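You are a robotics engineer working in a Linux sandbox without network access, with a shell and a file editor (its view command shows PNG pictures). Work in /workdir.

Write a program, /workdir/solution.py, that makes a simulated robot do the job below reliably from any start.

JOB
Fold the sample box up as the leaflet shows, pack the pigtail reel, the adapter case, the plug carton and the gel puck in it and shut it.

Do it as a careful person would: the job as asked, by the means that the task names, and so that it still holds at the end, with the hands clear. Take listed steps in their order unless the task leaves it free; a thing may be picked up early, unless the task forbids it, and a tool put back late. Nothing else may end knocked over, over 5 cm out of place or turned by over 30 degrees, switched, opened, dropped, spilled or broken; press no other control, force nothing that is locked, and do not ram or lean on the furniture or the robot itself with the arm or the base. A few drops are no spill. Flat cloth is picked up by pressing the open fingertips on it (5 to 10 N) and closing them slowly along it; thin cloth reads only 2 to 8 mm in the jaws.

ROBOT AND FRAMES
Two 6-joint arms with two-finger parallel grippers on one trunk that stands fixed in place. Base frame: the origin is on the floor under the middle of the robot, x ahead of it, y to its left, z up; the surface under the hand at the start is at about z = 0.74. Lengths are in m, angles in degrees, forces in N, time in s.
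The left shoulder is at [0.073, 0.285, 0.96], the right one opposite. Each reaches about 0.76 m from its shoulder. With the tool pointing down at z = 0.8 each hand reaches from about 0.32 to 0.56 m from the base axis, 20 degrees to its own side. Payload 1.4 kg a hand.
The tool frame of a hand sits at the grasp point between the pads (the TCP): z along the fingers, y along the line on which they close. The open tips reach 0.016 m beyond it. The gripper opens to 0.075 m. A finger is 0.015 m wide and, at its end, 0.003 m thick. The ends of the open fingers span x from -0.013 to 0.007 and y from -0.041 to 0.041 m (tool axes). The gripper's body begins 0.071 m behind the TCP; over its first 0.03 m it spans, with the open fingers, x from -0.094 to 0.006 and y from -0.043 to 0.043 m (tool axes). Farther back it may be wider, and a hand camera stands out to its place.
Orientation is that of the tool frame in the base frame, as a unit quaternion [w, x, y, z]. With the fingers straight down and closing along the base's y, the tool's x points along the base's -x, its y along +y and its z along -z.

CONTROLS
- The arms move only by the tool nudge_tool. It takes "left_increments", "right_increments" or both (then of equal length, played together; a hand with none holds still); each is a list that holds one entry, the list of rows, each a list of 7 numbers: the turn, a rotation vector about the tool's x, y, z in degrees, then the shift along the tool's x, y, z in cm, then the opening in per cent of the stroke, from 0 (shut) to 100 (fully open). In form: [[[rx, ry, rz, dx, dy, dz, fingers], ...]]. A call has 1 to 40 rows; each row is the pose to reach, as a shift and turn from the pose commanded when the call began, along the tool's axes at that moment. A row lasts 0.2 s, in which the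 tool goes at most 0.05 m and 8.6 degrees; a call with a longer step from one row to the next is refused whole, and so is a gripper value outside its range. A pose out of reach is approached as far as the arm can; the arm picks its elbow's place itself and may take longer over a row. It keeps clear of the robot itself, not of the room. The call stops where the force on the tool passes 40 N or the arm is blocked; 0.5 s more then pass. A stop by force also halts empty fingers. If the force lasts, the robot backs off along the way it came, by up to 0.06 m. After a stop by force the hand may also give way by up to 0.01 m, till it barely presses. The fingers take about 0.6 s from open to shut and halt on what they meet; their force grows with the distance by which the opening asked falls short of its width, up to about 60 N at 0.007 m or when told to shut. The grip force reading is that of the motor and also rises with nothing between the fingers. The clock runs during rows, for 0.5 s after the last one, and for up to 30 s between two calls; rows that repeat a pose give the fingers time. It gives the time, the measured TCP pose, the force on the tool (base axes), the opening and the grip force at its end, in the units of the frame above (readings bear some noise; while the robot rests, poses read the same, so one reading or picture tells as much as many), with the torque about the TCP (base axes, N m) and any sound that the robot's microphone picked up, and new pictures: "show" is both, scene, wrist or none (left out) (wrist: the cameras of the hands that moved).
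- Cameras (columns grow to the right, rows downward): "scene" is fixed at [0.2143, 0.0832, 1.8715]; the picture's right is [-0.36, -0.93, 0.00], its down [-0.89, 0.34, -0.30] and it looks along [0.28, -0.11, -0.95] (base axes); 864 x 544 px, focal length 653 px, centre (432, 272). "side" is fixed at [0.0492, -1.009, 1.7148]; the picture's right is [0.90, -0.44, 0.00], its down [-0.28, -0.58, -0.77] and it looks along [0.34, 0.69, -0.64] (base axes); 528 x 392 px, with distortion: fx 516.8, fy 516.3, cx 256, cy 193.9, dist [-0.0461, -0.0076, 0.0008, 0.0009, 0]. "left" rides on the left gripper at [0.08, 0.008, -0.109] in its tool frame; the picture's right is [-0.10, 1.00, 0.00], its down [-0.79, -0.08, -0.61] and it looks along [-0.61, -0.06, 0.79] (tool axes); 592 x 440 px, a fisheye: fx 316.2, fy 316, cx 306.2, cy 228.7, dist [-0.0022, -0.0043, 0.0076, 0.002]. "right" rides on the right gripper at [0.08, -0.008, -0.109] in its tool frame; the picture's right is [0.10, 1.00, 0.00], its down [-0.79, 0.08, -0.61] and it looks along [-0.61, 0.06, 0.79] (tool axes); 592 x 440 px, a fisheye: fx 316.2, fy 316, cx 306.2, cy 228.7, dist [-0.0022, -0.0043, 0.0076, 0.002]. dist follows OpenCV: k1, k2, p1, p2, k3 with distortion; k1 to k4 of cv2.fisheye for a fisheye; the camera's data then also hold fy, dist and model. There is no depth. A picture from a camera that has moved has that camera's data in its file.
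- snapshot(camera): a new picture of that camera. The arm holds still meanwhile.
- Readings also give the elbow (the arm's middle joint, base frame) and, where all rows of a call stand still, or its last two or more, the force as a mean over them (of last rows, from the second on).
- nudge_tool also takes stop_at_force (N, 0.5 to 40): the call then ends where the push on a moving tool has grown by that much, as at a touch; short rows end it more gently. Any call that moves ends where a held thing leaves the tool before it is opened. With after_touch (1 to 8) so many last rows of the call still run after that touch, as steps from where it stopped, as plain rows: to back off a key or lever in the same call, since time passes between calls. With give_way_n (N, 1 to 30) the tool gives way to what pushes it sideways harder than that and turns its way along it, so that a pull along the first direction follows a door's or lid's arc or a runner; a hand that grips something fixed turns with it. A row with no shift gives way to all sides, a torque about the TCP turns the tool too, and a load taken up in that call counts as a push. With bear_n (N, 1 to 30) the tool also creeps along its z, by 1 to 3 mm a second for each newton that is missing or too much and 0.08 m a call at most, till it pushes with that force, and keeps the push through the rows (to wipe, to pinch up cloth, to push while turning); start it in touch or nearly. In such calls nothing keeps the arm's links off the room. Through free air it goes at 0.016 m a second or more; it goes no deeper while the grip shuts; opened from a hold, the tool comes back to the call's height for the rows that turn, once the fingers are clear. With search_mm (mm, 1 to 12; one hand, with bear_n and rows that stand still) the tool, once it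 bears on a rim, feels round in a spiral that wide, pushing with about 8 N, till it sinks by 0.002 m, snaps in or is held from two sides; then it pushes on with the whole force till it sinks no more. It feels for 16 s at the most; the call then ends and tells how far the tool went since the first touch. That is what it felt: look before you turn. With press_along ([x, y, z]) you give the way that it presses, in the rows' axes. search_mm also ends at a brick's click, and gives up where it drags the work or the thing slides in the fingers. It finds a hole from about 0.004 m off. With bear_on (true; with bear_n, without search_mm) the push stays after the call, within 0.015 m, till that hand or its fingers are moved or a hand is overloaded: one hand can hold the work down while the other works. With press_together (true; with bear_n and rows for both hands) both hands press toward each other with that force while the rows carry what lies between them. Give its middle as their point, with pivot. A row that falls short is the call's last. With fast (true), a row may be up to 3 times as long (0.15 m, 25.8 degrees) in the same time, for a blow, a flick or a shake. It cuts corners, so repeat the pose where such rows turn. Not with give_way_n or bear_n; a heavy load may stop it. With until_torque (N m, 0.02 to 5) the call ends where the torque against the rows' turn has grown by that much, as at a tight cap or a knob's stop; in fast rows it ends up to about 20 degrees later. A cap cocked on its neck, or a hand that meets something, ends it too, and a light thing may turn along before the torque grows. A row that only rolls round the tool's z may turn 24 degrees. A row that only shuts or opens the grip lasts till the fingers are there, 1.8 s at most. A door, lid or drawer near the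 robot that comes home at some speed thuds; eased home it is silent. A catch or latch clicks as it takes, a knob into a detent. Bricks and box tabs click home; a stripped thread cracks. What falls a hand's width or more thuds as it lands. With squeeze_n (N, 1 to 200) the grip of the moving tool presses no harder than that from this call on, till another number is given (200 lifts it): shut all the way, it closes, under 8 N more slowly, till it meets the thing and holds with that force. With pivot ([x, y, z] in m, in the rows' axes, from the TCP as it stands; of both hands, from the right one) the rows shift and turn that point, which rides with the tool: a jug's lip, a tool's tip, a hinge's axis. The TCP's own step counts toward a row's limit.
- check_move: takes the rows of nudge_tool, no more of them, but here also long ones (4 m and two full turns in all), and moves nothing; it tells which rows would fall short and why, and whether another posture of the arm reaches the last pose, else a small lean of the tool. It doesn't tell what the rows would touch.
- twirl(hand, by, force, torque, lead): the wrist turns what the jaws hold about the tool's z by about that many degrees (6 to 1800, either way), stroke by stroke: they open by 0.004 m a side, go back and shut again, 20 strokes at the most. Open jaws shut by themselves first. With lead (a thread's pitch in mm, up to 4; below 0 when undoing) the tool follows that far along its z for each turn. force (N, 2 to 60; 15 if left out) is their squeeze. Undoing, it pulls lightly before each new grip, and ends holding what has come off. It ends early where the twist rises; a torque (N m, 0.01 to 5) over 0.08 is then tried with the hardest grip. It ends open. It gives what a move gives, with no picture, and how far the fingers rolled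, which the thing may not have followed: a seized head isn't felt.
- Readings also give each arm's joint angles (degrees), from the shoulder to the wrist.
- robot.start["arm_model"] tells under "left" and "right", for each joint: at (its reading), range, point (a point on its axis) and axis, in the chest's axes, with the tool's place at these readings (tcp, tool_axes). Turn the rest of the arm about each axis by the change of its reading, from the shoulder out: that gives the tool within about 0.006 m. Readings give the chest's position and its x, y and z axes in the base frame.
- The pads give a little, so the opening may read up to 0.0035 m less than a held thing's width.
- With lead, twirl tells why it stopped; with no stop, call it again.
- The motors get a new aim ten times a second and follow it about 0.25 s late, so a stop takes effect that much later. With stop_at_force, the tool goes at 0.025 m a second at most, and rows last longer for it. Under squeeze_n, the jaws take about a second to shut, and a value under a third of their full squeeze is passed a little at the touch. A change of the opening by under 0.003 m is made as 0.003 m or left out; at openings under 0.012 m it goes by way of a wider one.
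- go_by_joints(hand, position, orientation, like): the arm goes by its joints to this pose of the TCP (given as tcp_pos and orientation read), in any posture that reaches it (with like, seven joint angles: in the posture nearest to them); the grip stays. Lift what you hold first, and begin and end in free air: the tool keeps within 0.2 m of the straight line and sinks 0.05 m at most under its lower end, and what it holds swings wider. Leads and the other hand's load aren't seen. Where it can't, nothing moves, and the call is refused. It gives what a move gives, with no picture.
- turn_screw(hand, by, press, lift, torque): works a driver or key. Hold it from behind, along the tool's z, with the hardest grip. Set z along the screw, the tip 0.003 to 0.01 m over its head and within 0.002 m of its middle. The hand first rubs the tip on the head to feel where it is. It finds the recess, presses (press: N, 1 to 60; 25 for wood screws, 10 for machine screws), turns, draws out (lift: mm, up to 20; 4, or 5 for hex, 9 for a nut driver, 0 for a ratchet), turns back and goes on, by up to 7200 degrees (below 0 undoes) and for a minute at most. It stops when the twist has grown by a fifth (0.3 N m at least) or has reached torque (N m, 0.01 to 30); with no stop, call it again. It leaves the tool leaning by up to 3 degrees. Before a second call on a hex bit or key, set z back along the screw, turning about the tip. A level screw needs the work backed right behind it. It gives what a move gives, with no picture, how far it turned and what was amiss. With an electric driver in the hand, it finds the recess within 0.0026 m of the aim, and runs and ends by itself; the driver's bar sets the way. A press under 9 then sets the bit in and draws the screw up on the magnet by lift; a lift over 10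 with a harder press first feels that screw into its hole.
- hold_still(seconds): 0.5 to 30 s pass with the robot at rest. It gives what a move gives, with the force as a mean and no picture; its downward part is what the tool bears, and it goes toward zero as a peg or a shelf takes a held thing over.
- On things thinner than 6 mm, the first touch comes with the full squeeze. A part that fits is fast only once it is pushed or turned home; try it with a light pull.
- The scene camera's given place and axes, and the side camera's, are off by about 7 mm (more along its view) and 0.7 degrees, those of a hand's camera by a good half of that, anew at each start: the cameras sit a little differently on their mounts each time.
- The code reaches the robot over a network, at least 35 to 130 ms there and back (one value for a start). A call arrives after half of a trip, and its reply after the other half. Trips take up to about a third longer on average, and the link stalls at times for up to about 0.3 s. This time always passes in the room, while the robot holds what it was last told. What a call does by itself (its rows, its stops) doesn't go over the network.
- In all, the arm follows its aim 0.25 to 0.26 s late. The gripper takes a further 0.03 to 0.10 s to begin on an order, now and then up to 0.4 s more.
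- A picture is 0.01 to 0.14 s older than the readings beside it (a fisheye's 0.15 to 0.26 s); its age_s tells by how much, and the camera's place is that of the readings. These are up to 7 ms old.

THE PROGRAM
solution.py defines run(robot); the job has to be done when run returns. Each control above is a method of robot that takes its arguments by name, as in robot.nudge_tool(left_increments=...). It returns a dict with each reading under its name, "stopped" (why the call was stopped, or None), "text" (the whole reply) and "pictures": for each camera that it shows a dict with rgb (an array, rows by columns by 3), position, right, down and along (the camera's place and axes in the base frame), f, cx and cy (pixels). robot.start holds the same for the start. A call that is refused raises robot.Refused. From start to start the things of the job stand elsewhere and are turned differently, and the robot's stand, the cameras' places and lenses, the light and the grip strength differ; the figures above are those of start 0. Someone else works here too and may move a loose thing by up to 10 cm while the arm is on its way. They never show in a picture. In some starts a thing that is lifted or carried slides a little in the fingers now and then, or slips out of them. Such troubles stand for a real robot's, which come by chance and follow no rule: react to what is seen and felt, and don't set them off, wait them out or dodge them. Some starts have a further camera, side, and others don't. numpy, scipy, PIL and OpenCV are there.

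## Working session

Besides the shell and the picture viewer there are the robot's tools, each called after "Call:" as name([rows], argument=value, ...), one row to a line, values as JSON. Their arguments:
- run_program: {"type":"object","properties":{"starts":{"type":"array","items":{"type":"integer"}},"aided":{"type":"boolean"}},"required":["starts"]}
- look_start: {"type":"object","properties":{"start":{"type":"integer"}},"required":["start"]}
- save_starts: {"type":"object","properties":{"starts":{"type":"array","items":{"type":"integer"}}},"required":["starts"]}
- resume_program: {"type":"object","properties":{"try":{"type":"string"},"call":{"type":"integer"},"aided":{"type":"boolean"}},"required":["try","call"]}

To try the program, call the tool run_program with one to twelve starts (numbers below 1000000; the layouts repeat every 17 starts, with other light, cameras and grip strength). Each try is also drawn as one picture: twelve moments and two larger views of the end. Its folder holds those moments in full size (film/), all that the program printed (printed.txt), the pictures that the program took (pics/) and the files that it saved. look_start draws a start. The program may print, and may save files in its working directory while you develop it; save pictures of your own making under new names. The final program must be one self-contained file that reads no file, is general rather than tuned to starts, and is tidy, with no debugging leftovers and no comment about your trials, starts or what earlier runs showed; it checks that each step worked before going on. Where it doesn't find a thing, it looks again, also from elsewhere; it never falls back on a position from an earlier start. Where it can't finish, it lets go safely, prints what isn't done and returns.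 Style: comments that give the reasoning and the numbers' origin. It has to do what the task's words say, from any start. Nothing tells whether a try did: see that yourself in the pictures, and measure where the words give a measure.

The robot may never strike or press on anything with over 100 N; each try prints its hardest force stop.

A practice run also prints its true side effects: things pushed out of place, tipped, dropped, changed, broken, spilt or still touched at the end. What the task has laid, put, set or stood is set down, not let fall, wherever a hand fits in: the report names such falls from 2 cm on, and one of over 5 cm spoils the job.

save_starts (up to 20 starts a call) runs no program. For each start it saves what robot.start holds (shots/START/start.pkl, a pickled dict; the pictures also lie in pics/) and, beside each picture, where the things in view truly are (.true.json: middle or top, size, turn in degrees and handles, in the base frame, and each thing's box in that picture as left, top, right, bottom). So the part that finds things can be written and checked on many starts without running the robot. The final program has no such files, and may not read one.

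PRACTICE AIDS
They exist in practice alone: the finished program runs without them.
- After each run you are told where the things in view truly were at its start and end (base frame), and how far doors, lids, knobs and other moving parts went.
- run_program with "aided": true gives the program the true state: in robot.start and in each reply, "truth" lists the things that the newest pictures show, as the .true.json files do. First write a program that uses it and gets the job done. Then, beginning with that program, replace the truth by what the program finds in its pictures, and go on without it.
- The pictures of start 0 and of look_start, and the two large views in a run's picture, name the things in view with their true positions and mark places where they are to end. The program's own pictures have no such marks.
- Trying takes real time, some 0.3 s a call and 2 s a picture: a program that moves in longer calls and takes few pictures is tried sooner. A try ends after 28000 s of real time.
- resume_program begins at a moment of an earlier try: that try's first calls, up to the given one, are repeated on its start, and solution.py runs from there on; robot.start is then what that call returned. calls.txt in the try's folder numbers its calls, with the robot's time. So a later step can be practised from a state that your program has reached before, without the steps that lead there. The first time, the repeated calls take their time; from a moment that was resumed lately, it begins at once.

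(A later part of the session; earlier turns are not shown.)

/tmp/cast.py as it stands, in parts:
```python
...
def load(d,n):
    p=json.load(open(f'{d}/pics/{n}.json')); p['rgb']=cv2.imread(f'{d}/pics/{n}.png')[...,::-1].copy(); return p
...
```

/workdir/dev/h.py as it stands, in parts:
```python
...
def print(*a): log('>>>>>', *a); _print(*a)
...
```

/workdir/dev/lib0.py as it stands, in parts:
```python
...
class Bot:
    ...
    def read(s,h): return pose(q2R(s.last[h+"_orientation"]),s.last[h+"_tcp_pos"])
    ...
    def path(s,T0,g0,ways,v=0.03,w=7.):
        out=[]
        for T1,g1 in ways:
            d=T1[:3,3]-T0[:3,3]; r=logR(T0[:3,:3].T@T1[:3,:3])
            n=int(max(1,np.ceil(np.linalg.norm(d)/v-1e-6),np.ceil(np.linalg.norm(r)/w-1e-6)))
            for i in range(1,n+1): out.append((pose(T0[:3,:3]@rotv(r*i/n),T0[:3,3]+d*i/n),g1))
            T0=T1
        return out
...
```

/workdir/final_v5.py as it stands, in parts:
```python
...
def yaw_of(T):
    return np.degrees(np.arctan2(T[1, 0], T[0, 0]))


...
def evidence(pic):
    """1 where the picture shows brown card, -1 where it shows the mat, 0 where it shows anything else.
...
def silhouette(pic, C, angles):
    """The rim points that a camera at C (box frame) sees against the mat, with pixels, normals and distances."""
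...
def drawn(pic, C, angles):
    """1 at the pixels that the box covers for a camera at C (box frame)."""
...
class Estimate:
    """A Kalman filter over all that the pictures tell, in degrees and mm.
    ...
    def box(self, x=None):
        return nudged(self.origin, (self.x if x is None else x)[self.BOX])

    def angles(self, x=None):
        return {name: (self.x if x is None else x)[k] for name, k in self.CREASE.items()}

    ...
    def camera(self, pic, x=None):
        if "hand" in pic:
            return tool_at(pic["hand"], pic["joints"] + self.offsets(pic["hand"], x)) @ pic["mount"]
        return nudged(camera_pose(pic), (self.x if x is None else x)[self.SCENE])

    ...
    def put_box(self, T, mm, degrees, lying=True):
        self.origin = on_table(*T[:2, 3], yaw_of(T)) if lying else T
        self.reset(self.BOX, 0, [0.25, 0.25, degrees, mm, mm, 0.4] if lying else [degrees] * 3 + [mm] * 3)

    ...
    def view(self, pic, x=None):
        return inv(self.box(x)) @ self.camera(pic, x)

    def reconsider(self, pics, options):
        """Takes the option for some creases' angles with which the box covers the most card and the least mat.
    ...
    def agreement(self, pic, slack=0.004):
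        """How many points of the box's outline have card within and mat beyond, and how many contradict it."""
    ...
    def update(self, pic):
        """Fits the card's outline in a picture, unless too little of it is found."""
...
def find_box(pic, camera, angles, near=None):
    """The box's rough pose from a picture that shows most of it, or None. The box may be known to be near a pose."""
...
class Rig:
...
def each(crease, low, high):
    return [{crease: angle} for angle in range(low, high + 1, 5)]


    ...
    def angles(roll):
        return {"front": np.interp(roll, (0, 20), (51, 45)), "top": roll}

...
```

View /workdir/runs/115_start1026/film.png

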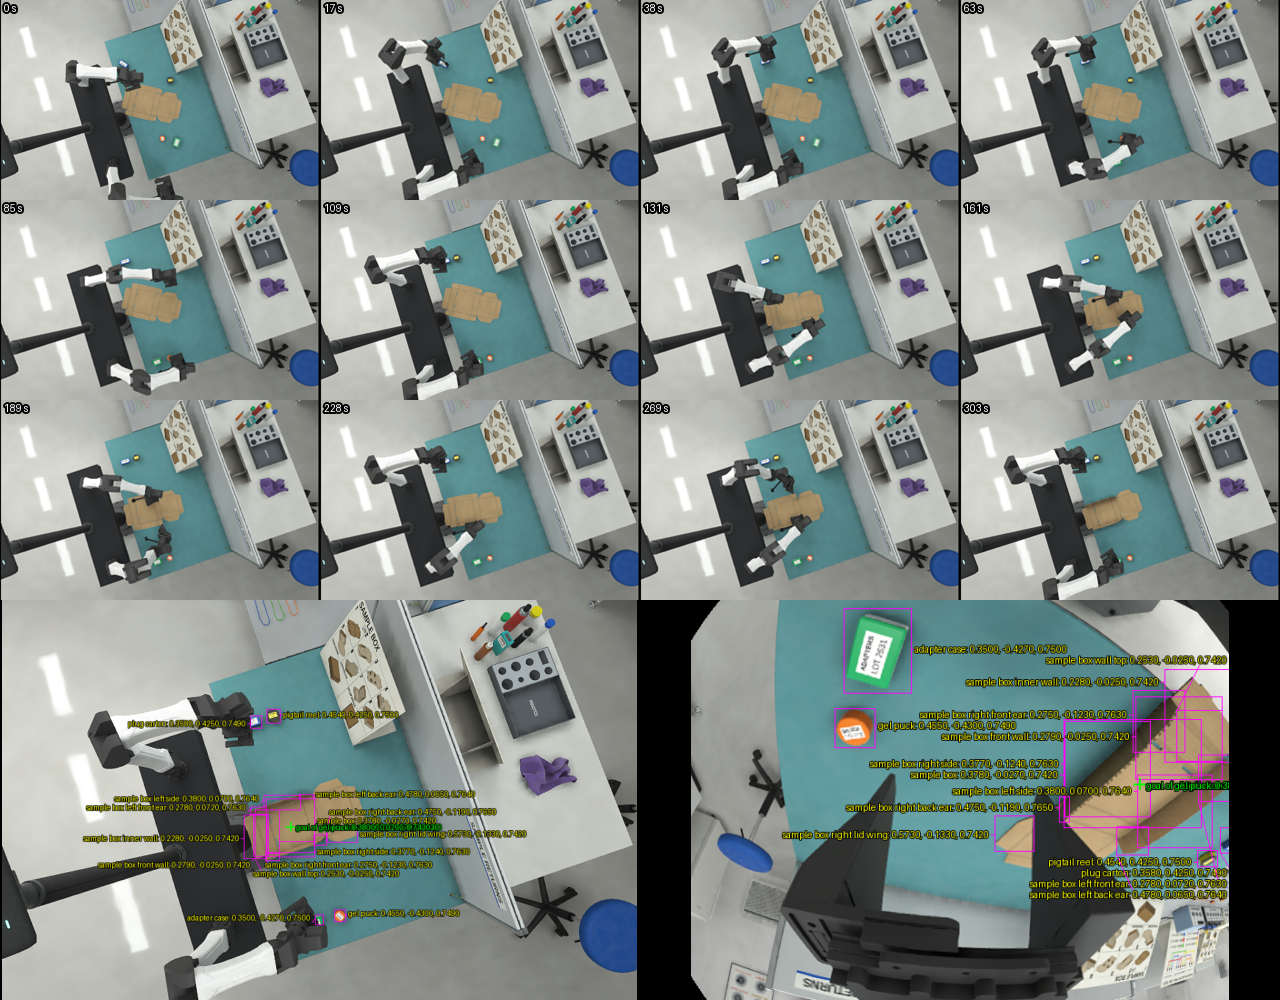

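```bash
cd /workdir && cat src/b_vision.py
```

```text
# ---------------------------------------------------------------- cameras

def camera_pose(pic):
    return pose(np.c_[pic["right"], pic["down"], pic["along"]], pic["position"])


def project(pic, P):
    """Pixels of points given in the camera's frame."""
    x, y, z = P[..., 0], P[..., 1], P[..., 2]
    if pic.get("model") == "fisheye":
        r = np.hypot(x, y) + 1e-12
        t = np.arctan2(r, z)
        scale = t * np.polyval([*pic["dist"][::-1], 1], t * t) / r
        a, b = x * scale, y * scale
    else:
        a, b = x / np.maximum(z, 1e-6), y / np.maximum(z, 1e-6)
        if "dist" in pic:
            k1, k2, p1, p2, k3 = pic["dist"]
            r2 = a * a + b * b
            scale = np.polyval([k3, k2, k1, 1], r2)
            a, b = (a * scale + 2 * p1 * a * b + p2 * (r2 + 2 * a * a),
                    b * scale + p1 * (r2 + 2 * b * b) + 2 * p2 * a * b)
    return np.stack([pic["f"] * a + pic["cx"], pic.get("fy", pic["f"]) * b + pic["cy"]], -1)


def sample(image, pixels, outside=0):
    """Image values between pixels; the first pixel's middle is at (0.5, 0.5)."""
    q = np.clip(pixels - 0.5, -9, 9999).astype(np.float32)
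    return cv2.remap(image, q[..., 0], q[..., 1], cv2.INTER_LINEAR, borderValue=[outside] * 3)


MAT = np.array([-0.39, 0.025, 4.95], np.float32)  # the teal mat's log colours, as a mean over many cameras


def log_colours(pic):
    """Log red/green, log blue/green and log brightness."""
    log = np.log(pic["rgb"].astype(np.float32) + 12)
    return np.dstack([log[..., 0] - log[..., 1], log[..., 2] - log[..., 1], log.mean(2)])


def mat_colour(pic, guess=MAT, reaches=(0.2, 0.12, 0.07)):
    """The mat's log colours as this camera shows them. Its cast may be 0.15 off the mean, while grey is 0.37 off."""
    c = log_colours(pic)
    for reach in reaches:
        near = (abs(c[..., 0] - guess[0]) < reach) & (abs(c[..., 1] - guess[1]) < 0.7 * reach)
        if near.sum() > 500:
            guess = np.median(c[near], 0)
    return guess


def colours(pic):
    """The log colours less the mat's, which takes out every camera's own cast and exposure."""
    if "colours" not in pic:
        pic["colours"] = log_colours(pic) - pic["mat"]
    return pic["colours"]


def evidence(pic):
    """1 where the picture shows brown card, -1 where it shows the mat, 0 where it shows anything else.

    The black fingers reflect brown light too, but are darker than card in the shade."""
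    if "evidence" not in pic:
        a, b, light = np.moveaxis(colours(pic), -1, 0)
        card = (a > 0.42) & (a < 0.75) & (b < -0.14) & (b > -0.5) & (light > -0.65)
        pic["evidence"] = np.float32(card) - (np.hypot(a, b) < 0.12)
    return pic["evidence"]


def nudged(T, x):
    """A pose changed by three turns (degrees) and three shifts (mm) along its own axes."""
    return T @ pose(turn(x[:3]), x[3:6] / 1000)


def solve(residual, x, spread, scales, weight=1.0):
    """One robust Gauss-Newton step, with a prior of the given spread about zero."""
    r = residual(x)
    J = np.array([(residual(x + 0.01 * e) - r) / 0.01 for e in np.eye(len(x))]).T
    prior, step = 1 / np.asarray(spread, float) ** 2, np.zeros(len(x))
    for scale in scales:
        w = weight / (1 + ((r + J @ step) / scale) ** 2) / max(1.0, scale) ** 2
        step = -np.linalg.solve(J.T @ (J * w[:, None]) + np.diag(prior), J.T @ (w * r) + prior * x)
    return x + step


def steepest(profile, s):
    """Where each row of values rises most, between the positions s."""
    g = np.maximum(np.diff(profile, axis=1), 0) ** 2
    return (g * (s[..., 1:] + s[..., :-1]) / 2).sum(1) / (g.sum(1) + 1e-9)


def fit_mount(pic, M, gap):
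    """The hand camera's true pose in the tool frame, from its given pose M and the fingers' outline.

    The mounts are some 4 mm off, more than the card is thick. The outline (mm) runs up a finger's
    back, over its 2.75 mm end and down the flared side of its pad."""
    points, along = [], []
    for s in (-1, 1):
        corners = np.array([[6, 6.3, -4.7], [6, 2.75, 15.3], [6, 0, 15.3], [-5, 0, 15.3], [-22, 0, -4.7]])
        corners = (corners / 1000 + gap / 2 * Y) * [1, s, 1]
        stops = np.linspace(0.05, 0.85, 9), np.linspace(0.4, 0.6, 5), (0.3, 0.5, 0.7), np.linspace(0.15, 0.9, 7)
        for a, b, ts in zip(corners, corners[1:], stops):
            points += [a + (b - a) * t for t in ts]
            along += [s * unit(b - a)] * len(ts)
    points, half = np.array(points), len(points) // 2
    uv = project(pic, apply(inv(M), points))
    t = project(pic, apply(inv(M), points + 0.001 * np.array(along))) - uv
    normal = np.c_[-t[:, 1], t[:, 0]] / np.linalg.norm(t, axis=1)[:, None]
    grey = cv2.GaussianBlur(pic["rgb"].astype(np.float32).sum(2), (0, 0), 0.7)
    log = np.log(grey + 30)
    shifts = np.mgrid[-24:25, -24:25].reshape(2, -1).T[:, None]
    score = np.clip(sample(log, uv + shifts + 2 * normal) - sample(log, uv + shifts - 2 * normal), -0.5, 0.5)
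    uv[:half] += shifts[score[:, :half].sum(1).argmax()]
    uv[half:] += shifts[score[:, half:].sum(1).argmax()]
    s = np.arange(-3.5, 3.51, 0.5)
    profile = sample(grey, uv[:, None] + normal[:, None] * s[:, None])
    seen, clear = uv + normal * steepest(profile, s)[:, None], profile[:, -1] > 1.3 * profile[:, 0]

    def residual(x):
        return ((project(pic, apply(inv(nudged(M, x)), points)) - seen) * normal).sum(1)

    x = np.zeros(6)
    for scale in (20, 3, 1, 0.5, 0.4):
        x = solve(residual, x, [0.3] * 3 + [3] * 3, [scale], 4.0 * clear)
    return nudged(M, x)


# ---------------------------------------------------------------- the box
# Box frame: on the table under the base's middle, x along the long side, y towards the lid.
# The panels' outlines (mm) were measured in pictures of the flat blank.

CARD = 0.003


def make_panels():
    """name: (parent, a point on its crease, the crease's axis, outline in the flat blank)."""
    def mirrored(outline):
        return [(-x, y) for x, y in outline][::-1]

    def whole(half):
        return half + mirrored(half)

    P = {"base": ("", (0, 0), (0, 0), whole([(91.5, -76.5), (91.5, 76.5)]))}
    P["front"] = ("base", (0, -76.5), (-1, 0), whole([(93, -121.7), (93, -76.5)]))
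    P["top"] = ("front", (0, -121.7), (-1, 0), whole([(88.6, -128.4), (88.6, -121.7)]))
    P["inner"] = ("top", (0, -128.4), (-1, 0), whole(
        [(33, -171.2), (34.5, -174.1), (66.1, -174.1), (67.6, -171.2), (85.8, -171.2), (88.6, -128.4)]))
    P["back"] = ("base", (0, 76.5), (1, 0), whole([(91.4, 76.5), (91.4, 121.3)]))
    P["lid"] = ("back", (0, 121.3), (1, 0), whole([(87, 121.3), (87, 264.5)]))
    P["flap"] = ("lid", (0, 264.5), (1, 0), whole([(82.5, 264.5), (70.2, 301.3)]))
    for s, flip in ((1, list), (-1, mirrored)):
        P["side", s] = ("base", (91.5 * s, 0), (0, -s), flip(
            [(91.5, -73.2), (136.5, -73.2), (136.5, 73.2), (91.5, 73.2)]))
        P["ear", s, -1] = (("side", s), (0, -73.2), (-1, 0), flip(
            [(94.9, -131.7), (124.6, -131.7), (134.6, -111.9), (134.6, -73.2), (94.9, -73.2)]))
        P["ear", s, 1] = (("side", s), (0, 73.2), (1, 0), flip(
            [(94.9, 73.2), (134.6, 73.2), (134.6, 105.5), (124.5, 125.7), (94.9, 125.7)]))
        P["wing", s] = ("lid", (87 * s, 0), (0, -s), flip(
            [(87, 127.2), (100, 132.8), (112, 146.4), (123.9, 168.4), (123.9, 243.5), (87, 258.2)]))
    slot = [(32.2, -72.1), (32.2, -67.5), (68.7, -67.5), (68.7, -72.1)]
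    return ({name: (parent, np.array([*pivot, 1.5]) / 1000, np.array([*axis, 0.0]), np.array(outline) / 1000)
             for name, (parent, pivot, axis, outline) in P.items()},
            [np.array(slot) / 1000, np.array(mirrored(slot)) / 1000])


PANELS, SLOTS = make_panels()


def frames(angles):
    """Where each panel has gone from its place in the flat blank, at these crease angles."""
    F = {"": np.eye(4)}
    for name, (parent, pivot, axis, _) in PANELS.items():
        F[name] = F[parent] @ about(pivot, axis * angles.get(name, 0.0))
    del F[""]
    return F


def inside(outline, p):
    a, b = outline[None], np.roll(outline, -1, 0)[None]
    x, y = p[:, None, 0], p[:, None, 1]
    crosses = (a[..., 1] > y) != (b[..., 1] > y)
    crosses &= x < a[..., 0] + (y - a[..., 1]) * (b[..., 0] - a[..., 0]) / (b[..., 1] - a[..., 1] + 1e-15)
    return crosses.sum(1) % 2 == 1


def rim_points(step=0.005):
    """Points round every panel and slot: the panel's number, the point and the way out of the card."""
    rows = []
    for k, outline in [(k, p[3]) for k, p in enumerate(PANELS.values())] + [(0, slot) for slot in SLOTS]:
        for a, b in zip(outline, np.roll(outline, -1, 0)):
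            n, t = round(np.linalg.norm(b - a) / step), unit(b - a)
            rows += [(k, *(a + (b - a) * (i + 0.5) / n), CARD / 2, t[1], -t[0], 0) for i in range(n)]
    rows = np.array(rows)
    return rows[:, 0].astype(int), rows[:, 1:4], rows[:, 4:]


RIM = rim_points()
# The outlines with their edges cut in four, since a fisheye bends them.
OUTLINES = {name: np.array([(*(a + (b - a) * i / 4), CARD / 2) for a, b in zip(p[3], np.roll(p[3], -1, 0))
                            for i in range(4)]) for name, p in PANELS.items()}


def placed(F, panel, P):
    M = np.array(list(F.values()))[panel]
    return np.einsum("nij,nj->ni", M[:, :3, :3], P) + M[:, :3, 3]


def first_hit(F, eye, rays):
    """The multiple of each ray at which it first meets the card (inf: never)."""
    nearest = np.full(len(rays), np.inf)
    for name, T in F.items():
        o, d = apply(inv(T), eye), rays @ T[:3, :3]
        for face in (0, CARD):
            t = (face - o[2]) / np.where(abs(d[:, 2]) < 1e-9, 1e-9, d[:, 2])
            p = o[:2] + t[:, None] * d[:, :2]
            hit = (t > 0) & (t < nearest) & inside(PANELS[name][3], p)
            if name == "base":
                hit &= ~inside(SLOTS[0], p) & ~inside(SLOTS[1], p)
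            nearest[hit] = t[hit]
    return nearest


def silhouette(pic, C, angles):
    """The rim points that a camera at C (box frame) sees against the mat, with pixels, normals and distances."""
    panel, P, out = RIM
    F, eye, Ci = frames(angles), C[:3, 3], inv(C)
    R = np.array(list(F.values()))[panel, :3, :3]
    out, up = np.einsum("nij,nj->ni", R, out), R[:, :, 2]
    along, view = np.cross(up, out), placed(F, panel, P) - eye
    distance = np.linalg.norm(view, axis=1)
    # Of a cut edge that faces the camera the far corner makes the outline, else the near one.
    corner = np.sign((up * view).sum(1)) * np.where((out * view).sum(1) < 0, 1, -1)
    P = P + np.outer(corner * CARD / 2, UP)
    points = placed(F, panel, P)
    beside = np.cross(view, along)
    beside *= (np.sign((beside * out).sum(1)) / (np.linalg.norm(beside, axis=1) + 1e-9))[:, None]
    uv = project(pic, apply(Ci, points))
    t = project(pic, apply(Ci, points + 0.001 * along)) - uv
    normal = np.c_[t[:, 1], -t[:, 0]] / (np.linalg.norm(t, axis=1)[:, None] + 1e-9)
    normal *= np.sign(((project(pic, apply(Ci, points + 0.001 * beside)) - uv) * normal).sum(1))[:, None]
    size = np.array(pic["rgb"].shape[1::-1])
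    k = np.flatnonzero((uv > 4).all(1) & (uv < size - 4).all(1) & (apply(Ci, points)[:, 2] > 0.01))
    past = points[k] + beside[k] * np.maximum(0.0022, 2.5 * distance[k] / pic["f"])[:, None]
    k = k[np.isinf(first_hit(F, eye, past - eye))]
    return panel[k], P[k], uv[k], normal[k], distance[k]


def card_edges(pic, uv, normal, reach):
    """How far along each normal brown card gives way to teal mat, and where it does so at all."""
    red, blue, _ = np.exp(MAT - pic["mat"])  # the gains that undo the camera's cast
    rgb = (pic["rgb"].astype(np.float32) + 12) * np.float32([red, 1, blue]) - 12
    s = np.arange(-reach.max() - 4, reach.max() + 4.01, 0.5)
    line = sample(rgb, uv[:, None] + normal[:, None] * s[:, None])
    warm = line[..., 0] - line[..., 2]
    tone, i = warm / (line.sum(2) + 30), np.arange(8, len(s) - 8)
    card = np.max([tone[:, i - k] for k in (4, 6, 8)], 0) > 0.09
    mat = np.min([tone[:, i + k] for k in (3, 5, 7)], 0) < -0.05
    drop = tone[:, i - 3] - tone[:, i + 3] + tone[:, i - 1] - tone[:, i + 1]
    far = abs(s[i]) / reach[:, None]
    score = np.where(card & mat & (far <= 1), drop * (1 - 0.5 * far**2), 0)
    window = i[score.argmax(1)][:, None] + np.arange(-6, 7)
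    return steepest(-np.take_along_axis(warm, window, 1), s[window]), score.max(1) > 0.12


def drawn(pic, C, angles):
    """1 at the pixels that the box covers for a camera at C (box frame)."""
    mask, Ci = np.zeros(pic["rgb"].shape[:2], np.uint8), inv(C)
    for name, F in frames(angles).items():
        uv = np.clip(project(pic, apply(Ci @ F, OUTLINES[name])) - 0.5, -3000, 3000)
        cv2.fillPoly(mask, [np.int32(8 * uv)], 1, shift=3)
    return mask


class Estimate:
    """A Kalman filter over all that the pictures tell, in degrees and mm.

    A joint stands some degrees off its reading: by a fixed offset, and by a play that changes
    as it moves. The scene camera's mount, the box's pose and its creases make up the rest."""

    FIXED = {"left": np.arange(0, 6), "right": np.arange(6, 12)}
    PLAY = {"left": np.arange(12, 18), "right": np.arange(18, 24)}
    SCENE, BOX = np.arange(24, 30), np.arange(30, 36)
    CREASE = {name: 35 + k for k, name in enumerate(PANELS) if k}
    PLAY_SPREAD = 0.4

    def __init__(self):
        self.x, self.origin = np.zeros(50), np.eye(4)
        self.P = np.diag(np.r_[[1.5, 1.5, 2, 2.5, 2, 2] * 2, [self.PLAY_SPREAD] * 12,
                               0.5, 0.5, 0.5, 5, 5, 10, [1] * 6, [0.1] * 14] ** 2)

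    def offsets(self, hand, x=None):
        x = self.x if x is None else x
        return x[self.FIXED[hand]] + x[self.PLAY[hand]]

    def box(self, x=None):
        return nudged(self.origin, (self.x if x is None else x)[self.BOX])

    def angles(self, x=None):
        return {name: (self.x if x is None else x)[k] for name, k in self.CREASE.items()}

    def rim(self):
        return apply(self.box(), placed(frames(self.angles()), *RIM[:2]))

    def camera(self, pic, x=None):
        if "hand" in pic:
            return tool_at(pic["hand"], pic["joints"] + self.offsets(pic["hand"], x)) @ pic["mount"]
        return nudged(camera_pose(pic), (self.x if x is None else x)[self.SCENE])

    def reset(self, k, value, spread):
        self.x[k], self.P[k], self.P[:, k] = value, 0, 0
        self.P[k, k] = np.square(spread)

    def expect(self, crease, angle, spread):
        self.reset(self.CREASE[crease], angle, spread)

    def put_box(self, T, mm, degrees, lying=True):
        self.origin = on_table(*T[:2, 3], yaw_of(T)) if lying else T
        self.reset(self.BOX, 0, [0.25, 0.25, degrees, mm, mm, 0.4] if lying else [degrees] * 3 + [mm] * 3)

    def box_touched(self, mm=2.0, degrees=1.0):
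        self.P[self.BOX, self.BOX] += np.square([0, 0, degrees, mm, mm, 0])

    def arm_moved(self, hand, travel):
        """The play is taken to be a new one after the joints have turned by some 20 degrees."""
        k, keep = self.PLAY[hand], np.exp(-0.2 - travel / 20)
        self.x[k] *= keep
        self.P[k] *= keep
        self.P[:, k] *= keep
        self.P[k, k] += (1 - keep**2) * self.PLAY_SPREAD**2

    def view(self, pic, x=None):
        return inv(self.box(x)) @ self.camera(pic, x)

    def reconsider(self, pics, options):
        """Takes the option for some creases' angles with which the box covers the most card and the least mat.

        A change must be worth two pixels a degree, so that a crease which isn't in view stays as expected."""
        now, views = self.angles(), [self.view(pic) for pic in pics]

        def score(option):
            change = sum(abs(angle - now[crease]) for crease, angle in option.items())
            covers = [evidence(pic)[drawn(pic, C, {**now, **option}) > 0].sum() for pic, C in zip(pics, views)]
            return sum(covers) - 2 * change

        for crease, angle in max([{crease: now[crease] for crease in options[0]}, *options], key=score).items():
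            self.expect(crease, angle, 4)

    def agreement(self, pic, slack=0.004):
        """How many points of the box's outline have card within and mat beyond, and how many contradict it."""
        _, _, uv, normal, distance = silhouette(pic, self.view(pic), self.angles())
        if not len(uv):
            return 0, 0
        step = normal * np.maximum(3, slack * pic["f"] / distance)[:, None]
        within, beyond = sample(evidence(pic), np.array([uv - step, uv + step]))
        clear = sample(drawn(pic, self.view(pic), self.angles()), (uv + step)[None])[0] == 0
        return np.sum((within > 0) & (beyond < 0)), np.sum((within < 0) | clear & (beyond > 0))

    def explains(self, pic, slack=0.004):
        right, wrong = self.agreement(pic, slack)
        return wrong < 0.4 * right + 8

    def update(self, pic):
        """Fits the card's outline in a picture, unless too little of it is found."""
        def pixels(x):
            return project(pic, apply(inv(self.view(pic, x)), placed(frames(self.angles(x)), panel, P)))

        used = np.r_[np.r_[self.FIXED[pic["hand"]], self.PLAY[pic["hand"]]] if "hand" in pic else self.SCENE, 30:50]
        x, prior = self.x, np.linalg.inv(self.P)
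        for widest in (48, 32, 20, 12, 6, 3, 3):
            panel, P, uv, normal, distance = silhouette(pic, self.view(pic, x), self.angles(x))
            if len(uv) < 10:
                return
            J = np.zeros((len(uv), len(x)))
            for k in used:
                J[:, k] = ((pixels(x + 0.01 * (np.arange(len(x)) == k)) - uv) * normal).sum(1) / 0.01
            reach = np.clip(3 * np.sqrt((J @ self.P * J).sum(1)), 3, widest)
            offset, found = card_edges(pic, uv, normal, reach)
            # Half a pixel and 0.3 mm of model error; neighbours share theirs, so six points count as one.
            noise, step = np.hypot(0.5, 0.0003 * pic["f"] / distance), np.zeros(len(x))
            for t in np.linspace(1, 0, 5):
                scale = np.maximum(noise, reach / 8 * 4**t)
                weight = found / (1 + ((offset - J @ step) / scale) ** 2) / scale**2 / 6
                information = J.T @ (J * weight[:, None]) + prior
                step = np.linalg.solve(information, J.T @ (weight * offset) + prior @ (self.x - x))
            x = x + step
        if np.sum(found & (abs(offset - J @ step) < 2 * noise)) >= max(15, 0.5 * found.sum()):
            self.x, self.P = x, np.linalg.inv(information)


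# ---------------------------------------------------------------- finding things on the table

CELL = 0.002
GRID = np.stack(np.meshgrid(np.arange(0.05, 0.9, CELL), np.arange(-0.66, 0.66, CELL), indexing="ij"), -1)


def table_pixels(pic, camera, height):
    """The picture's pixel for each cell of the level plane at this height over the table."""
    P = apply(inv(camera), np.dstack([GRID, np.full(GRID.shape[:2], TABLE + height)]))
    uv = project(pic, P)
    uv[P[..., 2] < 0.3 * np.linalg.norm(P, axis=2)] = -9
    return uv


def large_patches(mask, area):
    """The places of the cells that belong to patches of at least this area."""
    _, labels, stats, _ = cv2.connectedComponentsWithStats(mask)
    return GRID[np.isin(labels, 1 + np.flatnonzero(stats[1:, cv2.CC_STAT_AREA] * CELL**2 > area))]


def find_mat(pics, cameras):
    """The mat's outline, as far as these pictures show it."""
    seen = np.any([sample(evidence(pic), table_pixels(pic, camera, 0)) < 0 for pic, camera in zip(pics, cameras)], 0)
    return cv2.convexHull(np.float32(large_patches(cv2.erode(np.uint8(seen), np.ones((3, 3), np.uint8)), 0.01)))


def find_stand(pic, camera):
    """The places beyond the work that the leaflet's white stand covers in the picture from above."""
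    a, b, light = np.moveaxis(sample(colours(pic), table_pixels(pic, camera, 0)), -1, 0)
    white = (a > 0.15) & (a < 0.5) & (abs(b) < 0.2) & (light > -0.3) & (GRID[..., 0] > 0.53)
    return large_patches(cv2.morphologyEx(np.uint8(white), cv2.MORPH_OPEN, np.ones((4, 4), np.uint8)), 0.004)


def find_box(pic, camera, angles, near=None):
    """The box's rough pose from a picture that shows most of it, or None. The box may be known to be near a pose."""
    seen = np.pad(sample(evidence(pic), table_pixels(pic, camera, 0))[::2, ::2], 80)
    middle = np.array([0.42, 0, TABLE]) if near is None else near[:3, 3]
    far = np.maximum(0, np.linalg.norm(GRID[::2, ::2] - middle[:2], axis=2) - 0.15) * (near is not None)
    eye, best = camera[:3, 3] - middle, (0.35, None)
    for yaw in np.arange(-180, 180, 4) if near is None else yaw_of(near) + np.arange(-60, 61, 4):
        stamp = np.zeros((161, 161), np.float32)
        for name, F in frames(angles).items():
            P = apply(pose(turn(yaw * UP)) @ F, OUTLINES[name])
            P = eye + (P - eye) * eye[2] / np.maximum(eye[2] - P[:, 2:], 0.01)
            cv2.fillPoly(stamp, [np.int32(P[:, 1::-1] / (2 * CELL) + 80.5)], 1)
        share = cv2.matchTemplate(seen, stamp, cv2.TM_CCORR) / (stamp.sum() + 1)
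        _, score, _, (j, i) = cv2.minMaxLoc(share - 4 * far)
        if score > best[0]:
            best = (score, on_table(*GRID[2 * i, 2 * j], yaw))
    return best[1]


# Bounds on log red/green, log blue/green and log brightness, each less the mat's, as read off pictures.
YELLOW = (0.2, -9, -9), (0.48, -0.42, 9)
DARK = (0.25, -0.12, -9), (0.46, 0.12, -0.3)
GREEN = (-9, -9, -9), (-0.12, -0.2, 9)
BLUE = (-9, 0.25, -9), (0.22, 9, 9)
ORANGE = (0.76, -9, -9), (9, -0.3, 9)


class Item:
    """A thing to pack: its size (no width: round), and the colours that it may show, with the area of each."""

    def __init__(self, name, length, width, height, *looks):
        self.name, self.length, self.width, self.height = name, length, width or length, height
        self.round, self.looks = not width, looks
        ring = ([(cos(a), sin(a)) for a in range(0, 360, 10)] if self.round else [(1, 1), (-1, 1), (-1, -1), (1, -1)])
        self.corners = np.array([(x * length / 2, y * self.width / 2, z) for x, y in ring for z in (0, height)])
        self.pose = None  # where it was last seen or put
        self.packed = None  # its pose in the box, once it is in there
        self.lifted = False  # picked up, and not yet set down


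def make_items():
    """In the order of packing, with sizes measured in pictures. Face down, the reel shows only its dark flange."""
    return [Item("pigtail reel", 0.054, 0, 0.020, (YELLOW, 10e-4), (DARK, 15e-4)),
            Item("adapter case", 0.068, 0.046, 0.020, (GREEN, 15e-4)),
            Item("plug carton", 0.080, 0.036, 0.019, (BLUE, 13e-4)),
            Item("gel puck", 0.042, 0, 0.018, (ORANGE, 9e-4))]


def item_outline(pic, item, P):
    """Points on the outline of an item at P in the camera's frame, their pixels and outward normals."""
    hull = cv2.convexHull(project(pic, apply(P, item.corners)).astype(np.float32), returnPoints=False)[:, 0]
    points, along = [], []
    for a, b in zip(item.corners[hull], item.corners[np.roll(hull, -1)]):
        n = max(1, round(np.linalg.norm(b - a) / 0.005))
        points += [a + (b - a) * (i + 0.5) / n for i in range(n)]
        along += [unit(b - a)] * n
    points = np.array(points)
    uv = project(pic, apply(P, points))
    t = project(pic, apply(P, points + 0.001 * np.array(along))) - uv
    normal = np.c_[t[:, 1], -t[:, 0]] / (np.linalg.norm(t, axis=1)[:, None] + 1e-9)
    return points, uv, normal * np.sign(((uv - uv.mean(0)) * normal).sum(1))[:, None]


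def fit_item(pic, camera, item, T):
    """Refines an item's pose from its outline against mat or card; gives it with the share of outline that fits."""
    c, card = cv2.GaussianBlur(colours(pic), (0, 0), 0.7)[..., :2], evidence(pic) > 0
    grounds = [np.zeros(2), np.median(c[card], 0)] if card.sum() > 3000 else [np.zeros(2)]
    contrast = np.float32(np.min([np.linalg.norm(c - ground, axis=2) for ground in grounds], 0))
    Ci, x = inv(camera), np.zeros(6)
    # Seen from close by, its size tells the item's height better than the arm's joints do.
    tilt, height = (2, 8) if "hand" in pic else (0.3, 1)
    spread = [tilt, tilt, 0.01 if item.round else 25, 20, 20, height]
    pixels_per_mm = pic["f"] / np.linalg.norm(T[:3, 3] - camera[:3, 3]) / 1000
    for reach in np.maximum(np.array([14, 9, 5, 3, 2]) * pixels_per_mm, 2.5):
        points, uv, normal = item_outline(pic, item, Ci @ nudged(T, x))
        s = np.arange(-reach - 3, reach + 3.01, 0.5)
        line, i = sample(contrast, uv[:, None] + normal[:, None] * s[:, None], 9), np.arange(6, len(s) - 6)
        edge = (line[:, i - 4] > 0.2) & (line[:, i + 6] < 0.11)
        fall = np.minimum(line[:, i - 2], 0.32) - line[:, i + 2]
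        score = np.where(edge, fall * (1 - 0.5 * (s[i] / reach) ** 2), 0)
        window, found = i[score.argmax(1)][:, None] + np.arange(-6, 4), score.max(1) > 0.04
        seen = uv + normal * steepest(-np.take_along_axis(line, window, 1), s[window])[:, None]

        def residual(x):
            return ((project(pic, apply(Ci @ nudged(T, x), points)) - seen) * normal).sum(1)

        x = solve(residual, x, spread, np.geomspace(reach / 2, max(0.8, reach / 6), 3), found)
    return nudged(T, x), np.mean(found & (abs(residual(x)) < max(2.0, 1.5 * pixels_per_mm)))


def patches(pic, camera, item, colour, area):
    """The cells and pixels of each patch of a colour, on the level of an item's top, that has about this area.

    In a coarse picture the label cuts the colour in two, so pieces within the item's length count as one."""
    pixels = table_pixels(pic, camera, item.height)
    mask = cv2.inRange(sample(colours(pic), pixels), *colour)
    mask = cv2.morphologyEx(mask, cv2.MORPH_CLOSE, np.ones((7, 7), np.uint8))
    _, labels, stats, middles = cv2.connectedComponentsWithStats(mask)
    sizes = stats[:, cv2.CC_STAT_AREA] * CELL**2 / area
    pieces = np.flatnonzero((sizes > 0.06) & (sizes < 3.5))
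    groups = {tuple(pieces[np.linalg.norm(middles[pieces] - middles[k], axis=1) * CELL < item.length]) for k in pieces}
    masks = [np.isin(labels, group) for group in sorted(groups) if 0.2 < sizes[list(group)].sum() < 3.5]
    return [(GRID[mask], pixels[mask]) for mask in masks]


def find_item(pic, camera, item):
    """Looks for an item lying anywhere in the picture; its pose, or None where less than 45 % of its outline fits.

    That outline has to enclose most of the patch, since the blurred edge of green on brown looks yellow, too."""
    def encloses(T, pixels):
        hull = cv2.convexHull(np.float32(project(pic, apply(inv(camera) @ T, item.corners))))[:, 0]
        return inside(hull, pixels).mean() > 0.6

    for look in item.looks:
        fits = []
        for cells, pixels in patches(pic, camera, item, *look):
            long = np.linalg.eigh(np.cov(cells.T))[1][:, 1]
            yaws = np.degrees(np.arctan2(long[1], long[0])) + np.array([0] if item.round else [0, 60, -60])
            trials = [fit_item(pic, camera, item, on_table(*cells.mean(0), yaw)) for yaw in yaws]
            fits += [(T, share) for T, share in trials if share > 0.45 and encloses(T, pixels)]
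        if fits:
            return max(fits, key=lambda fit: fit[1])[0]
    return None
```

```bash
cd /workdir && ls runs/115_start1026/p2*.pkl; cat > /tmp/s1.py <<'E'
import sys,pickle
sys.path.insert(0,'/workdir')
exec(open('/workdir/final_v5.py').read())
np.set_printoptions(precision=3,suppress=True,linewidth=200)
d='/workdir/runs/115_start1026/'
import glob
fs=sorted(glob.glob(d+'p21*.pkl'))
L=[pickle.load(open(f,'rb')) for f in fs]
for f,l in zip(fs,L): print(f,l[0].get('hand'))
pic,e,true,tb=[l for l in L if 'hand' not in l[0]][0]
est=Estimate(); est.__dict__.update(e)
print(est.box()[:3,3],yaw_of(est.box()),est.angles(),true,tb['centre'],tb['yaw'])
print('agree',est.agreement(pic))
T=find_box(pic,est.camera(pic),est.angles(),est.box()); print(T[:3,3],yaw_of(T))
est.put_box(T,8,3); c=copy.deepcopy(est); c.update(pic); print(c.box()[:3,3],yaw_of(c.box()),c.agreement(pic),c.angles())
im=pic['rgb'].copy(); _,_,uv,n,dist=silhouette(pic,c.view(pic),c.angles())
lo=uv.min(0).astype(int)-20; hi=uv.max(0).astype(int)+20
k=5
a=cv2.resize(im[lo[1]:hi[1],lo[0]:hi[0]],None,fx=k,fy=k,interpolation=cv2.INTER_NEAREST)
ev=cv2.resize(np.uint8(127+127*evidence(pic))[lo[1]:hi[1],lo[0]:hi[0]],None,fx=k,fy=k,interpolation=cv2.INTER_NEAREST); ev=np.dstack([ev]*3)
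for p in uv:
    for I in (a,ev): cv2.circle(I,tuple(np.int32((p-lo)*k)),1,(255,0,0),-1)
cv2.imwrite('/tmp/o.png',np.vstack([a,ev])[...,::-1])
E
python3 /tmp/s1.py | sed 's/np.float64//g'
```

```text
runs/115_start1026/p201.pkl
runs/115_start1026/p203.pkl
runs/115_start1026/p208.pkl
runs/115_start1026/p212.pkl
runs/115_start1026/p214.pkl
runs/115_start1026/p215.pkl
/workdir/runs/115_start1026/p212.pkl None
/workdir/runs/115_start1026/p214.pkl left
/workdir/runs/115_start1026/p215.pkl right
[ 0.387 -0.027  0.74 ] -92.24806601365772 {'front': (0.002569054628005978), 'top': (0.0020566582675112296), 'inner': (0.0022529336381494924), 'back': (-0.016924960098031364), 'lid': (-0.05480632927716366), 'flap': (-0.02810225851554389), ('side', 1): (75.41823914711217), ('ear', 1, -1): (0.002760720047569064), ('ear', 1, 1): (15.828117514739713), ('wing', 1): (0.030409610902780444), ('side', -1): (77.88), ('ear', -1, -1): (0.025931948594207763), ('ear', -1, 1): (8.0), ('wing', -1): (0.02643996138630529)} {'pigtail reel': {'name': 'pigtail reel', 'centre': [0.454, 0.425, 0.75], 'size': [0.054, 0.054, 0.02], 'yaw': -2.0, 'tilt': 0, 'foot_top_z': [0.74, 0.76]}, 'adapter case': {'name': 'adapter case', 'centre': [0.35, -0.427, 0.75], 'size': [0.068, 0.046, 0.02], 'yaw': 180.0, 'tilt': 0, 'foot_top_z': [0.74, 0.76]}, 'plug carton': {'name': 'plug carton', 'centre': [0.358, 0.425, 0.749], 'size': [0.08, 0.036, 0.019], 'yaw': 0.0, 'tilt': 0, 'foot_top_z': [0.74, 0.759]}, 'gel puck': {'name': 'gel puck', 'centre': [0.455, -0.43, 0.749], 'size': [0.042, 0.04, 0.018], 'yaw': 120.0, 'tilt': 0, 'foot_top_z': [0.74, 0.758]}, ('ear', -1, -1): -0.2, 'inner': -0.0, 'top': 0.0, ('side', -1): 76.1, 'front': 0.1, ('ear', -1, 1): 9.5, ('ear', 1, -1): -0.4, 'back': -0.1, ('side', 1): 75.5, ('ear', 1, 1):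 13.6, ('wing', 1): 0.0, 'flap': 0.0, 'lid': 0.1, ('wing', -1): 0.0, 'leaflet': {'name': 'leaflet', 'centre': [0.823, 0.413, 0.873], 'size': [0.42, 0.193, 0.265], 'yaw': -89.0, 'tilt': 0, 'foot_top_z': [0.74, 1.005]}} [0.378, -0.027, 0.742] -91.0
agree (np.int64(222), np.int64(51))
[ 0.378 -0.024  0.74 ] -92.24806601365772
[ 0.381 -0.027  0.74 ] -91.0922857318408 (np.int64(231), np.int64(11)) {'front': (0.0024392386479882193), 'top': (0.002001774183941798), 'inner': (0.0022082410153392473), 'back': (-0.0167936703790827), 'lid': (-0.055033455235720605), 'flap': (-0.02827609989470709), ('side', 1): (75.43113653955636), ('ear', 1, -1): (0.0015243056528343598), ('ear', 1, 1): (15.69846394361982), ('wing', 1): (0.03055758222916161), ('side', -1): (75.67264053024928), ('ear', -1, -1): (0.02538051505589462), ('ear', -1, 1): (11.519836709307755), ('wing', -1): (0.026293736441779295)}
```

View /tmp/o.png

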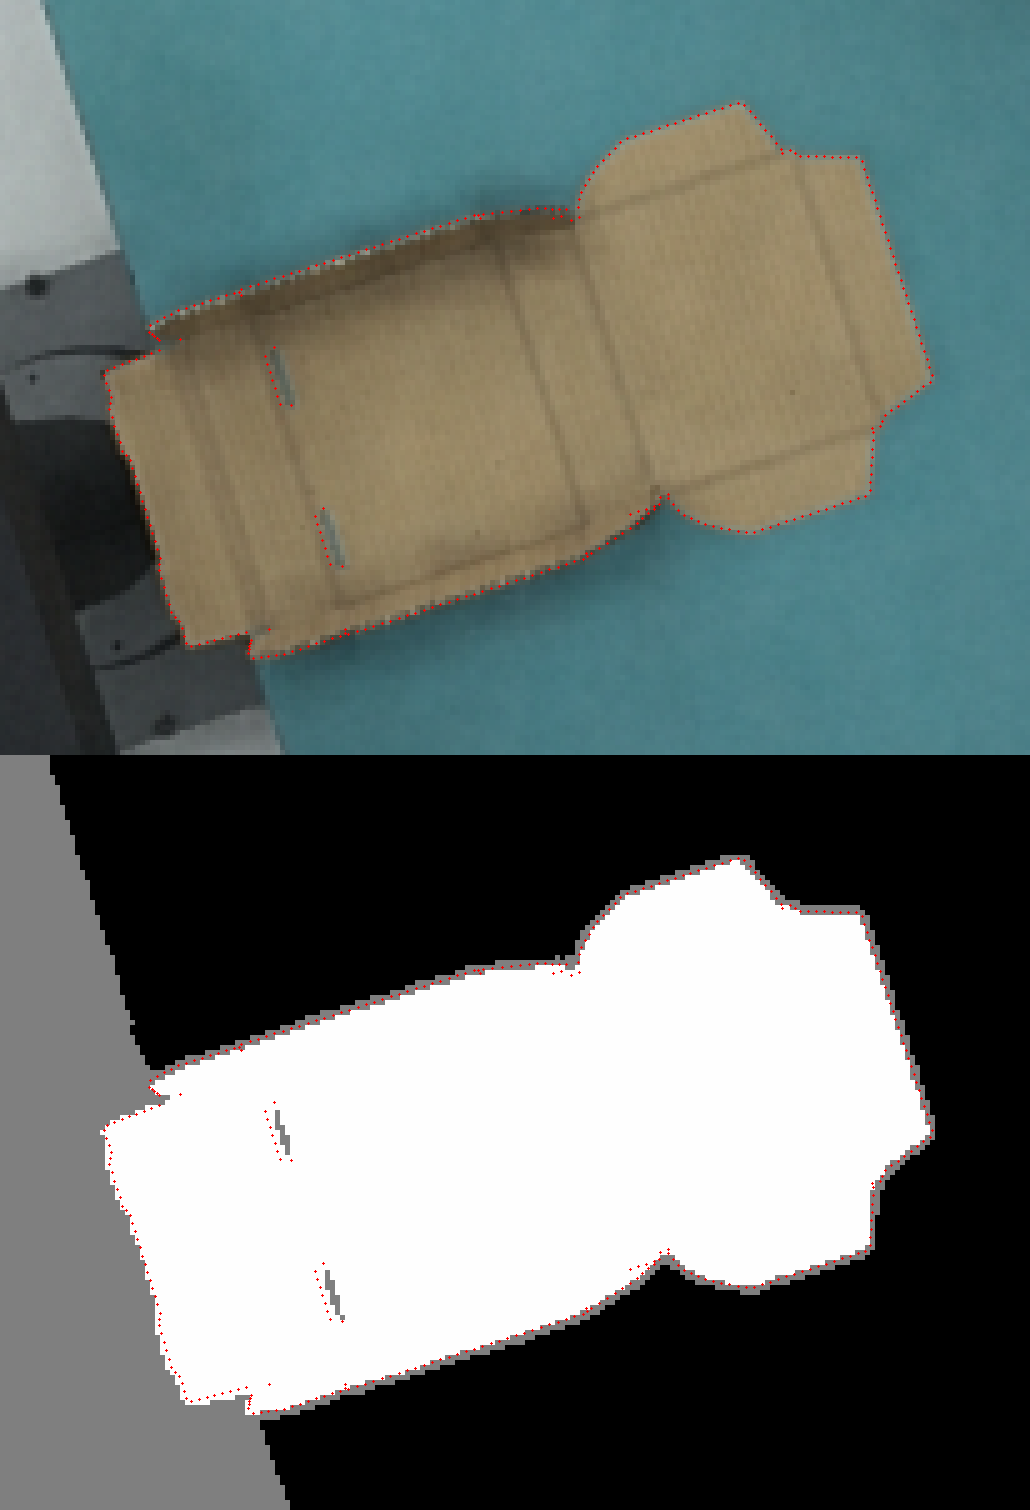

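```bash
cd /workdir && cat > /tmp/s2.py <<'E'
import sys,pickle,glob
exec(open('/workdir/final_v5.py').read())
np.set_printoptions(precision=3,suppress=True,linewidth=200)
d='/workdir/runs/115_start1026/'
L=[pickle.load(open(d+f'p{k}.pkl','rb')) for k in (212,214,215)]
pics=[l[0] for l in L]
est=Estimate(); est.__dict__.update(L[-1][1])
doubts=[each(('side',-1),0,100),each(('ear',-1,1),0,60)]
T=find_box(pics[0],est.camera(pics[0]),est.angles(),est.box()); est.put_box(T,8,3)
c=copy.deepcopy(est); c.update(pics[0])
print([c.agreement(p) for p in pics])
for options in doubts:
    now,views=c.angles(),[c.view(p) for p in pics]
    for o in options: print(o,[int(evidence(p)[drawn(p,C,{**now,**o})>0].sum()) for p,C in zip(pics,views)])
    c.reconsider(pics,options); print({k:round(float(v)) for k,v in c.angles().items() if abs(v)>1},[c.agreement(p) for p in pics])
ims=[]
for p in pics[1:]:
    im=p['rgb'].copy(); _,_,uv,n,dist=silhouette(p,c.view(p),now)
    ev=np.dstack([np.uint8(127+127*evidence(p))]*3)
    for q in uv:
        for I in (im,ev): cv2.circle(I,tuple(np.int32(q)),1,(255,0,0),-1)
    ims.append(np.hstack([im,ev]))
cv2.imwrite('/tmp/o.png',np.vstack(ims)[...,::-1])
E
python3 /tmp/s2.py | sed 's/np.float64//g; s/np.int64//g'
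```

```text
[((231), (11)), ((177), (7)), ((35), (59))]
{('side', -1): 0} [10203, 13783, 17295]
{('side', -1): 5} [10185, 14187, 17560]
{('side', -1): 10} [10211, 14603, 17795]
{('side', -1): 15} [10214, 15045, 18004]
{('side', -1): 20} [10239, 15548, 18196]
{('side', -1): 25} [10267, 16051, 18381]
{('side', -1): 30} [10318, 16556, 18444]
{('side', -1): 35} [10371, 17082, 18414]
{('side', -1): 40} [10426, 17223, 18317]
{('side', -1): 45} [10502, 17194, 18233]
{('side', -1): 50} [10580, 17193, 18149]
{('side', -1): 55} [10665, 17193, 18100]
{('side', -1): 60} [10748, 17188, 18082]
{('side', -1): 65} [10857, 17188, 18075]
{('side', -1): 70} [10943, 17188, 18114]
{('side', -1): 75} [10976, 17188, 18153]
{('side', -1): 80} [10937, 17186, 18238]
{('side', -1): 85} [10812, 17186, 18363]
{('side', -1): 90} [10733, 17183, 18476]
{('side', -1): 95} [10654, 17183, 18542]
{('side', -1): 100} [10653, 17183, 18496]
{('side', 1): 75, ('ear', 1, 1): 16, ('side', -1): 90, ('ear', -1, 1): 12} [((177), (123)), ((173), (4)), ((76), (33))]
{('ear', -1, 1): 0} [10749, 17183, 18426]
{('ear', -1, 1): 5} [10739, 17183, 18453]
{('ear', -1, 1): 10} [10734, 17183, 18474]
{('ear', -1, 1): 15} [10733, 17183, 18476]
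{('ear', -1, 1): 20} [10730, 17183, 18471]
{('ear', -1, 1): 25} [10730, 17183, 18474]
{('ear', -1, 1): 30} [10730, 17183, 18470]
{('ear', -1, 1): 35} [10730, 17183, 18461]
{('ear', -1, 1): 40} [10730, 17183, 18452]
{('ear', -1, 1): 45} [10729, 17183, 18436]
{('ear', -1, 1): 50} [10729, 17183, 18415]
{('ear', -1, 1): 55} [10729, 17183, 18397]
{('ear', -1, 1): 60} [10729, 17183, 18374]
{('side', 1): 75, ('ear', 1, 1): 16, ('side', -1): 90, ('ear', -1, 1): 12} [((177), (123)), ((173), (4)), ((76), (33))]
```

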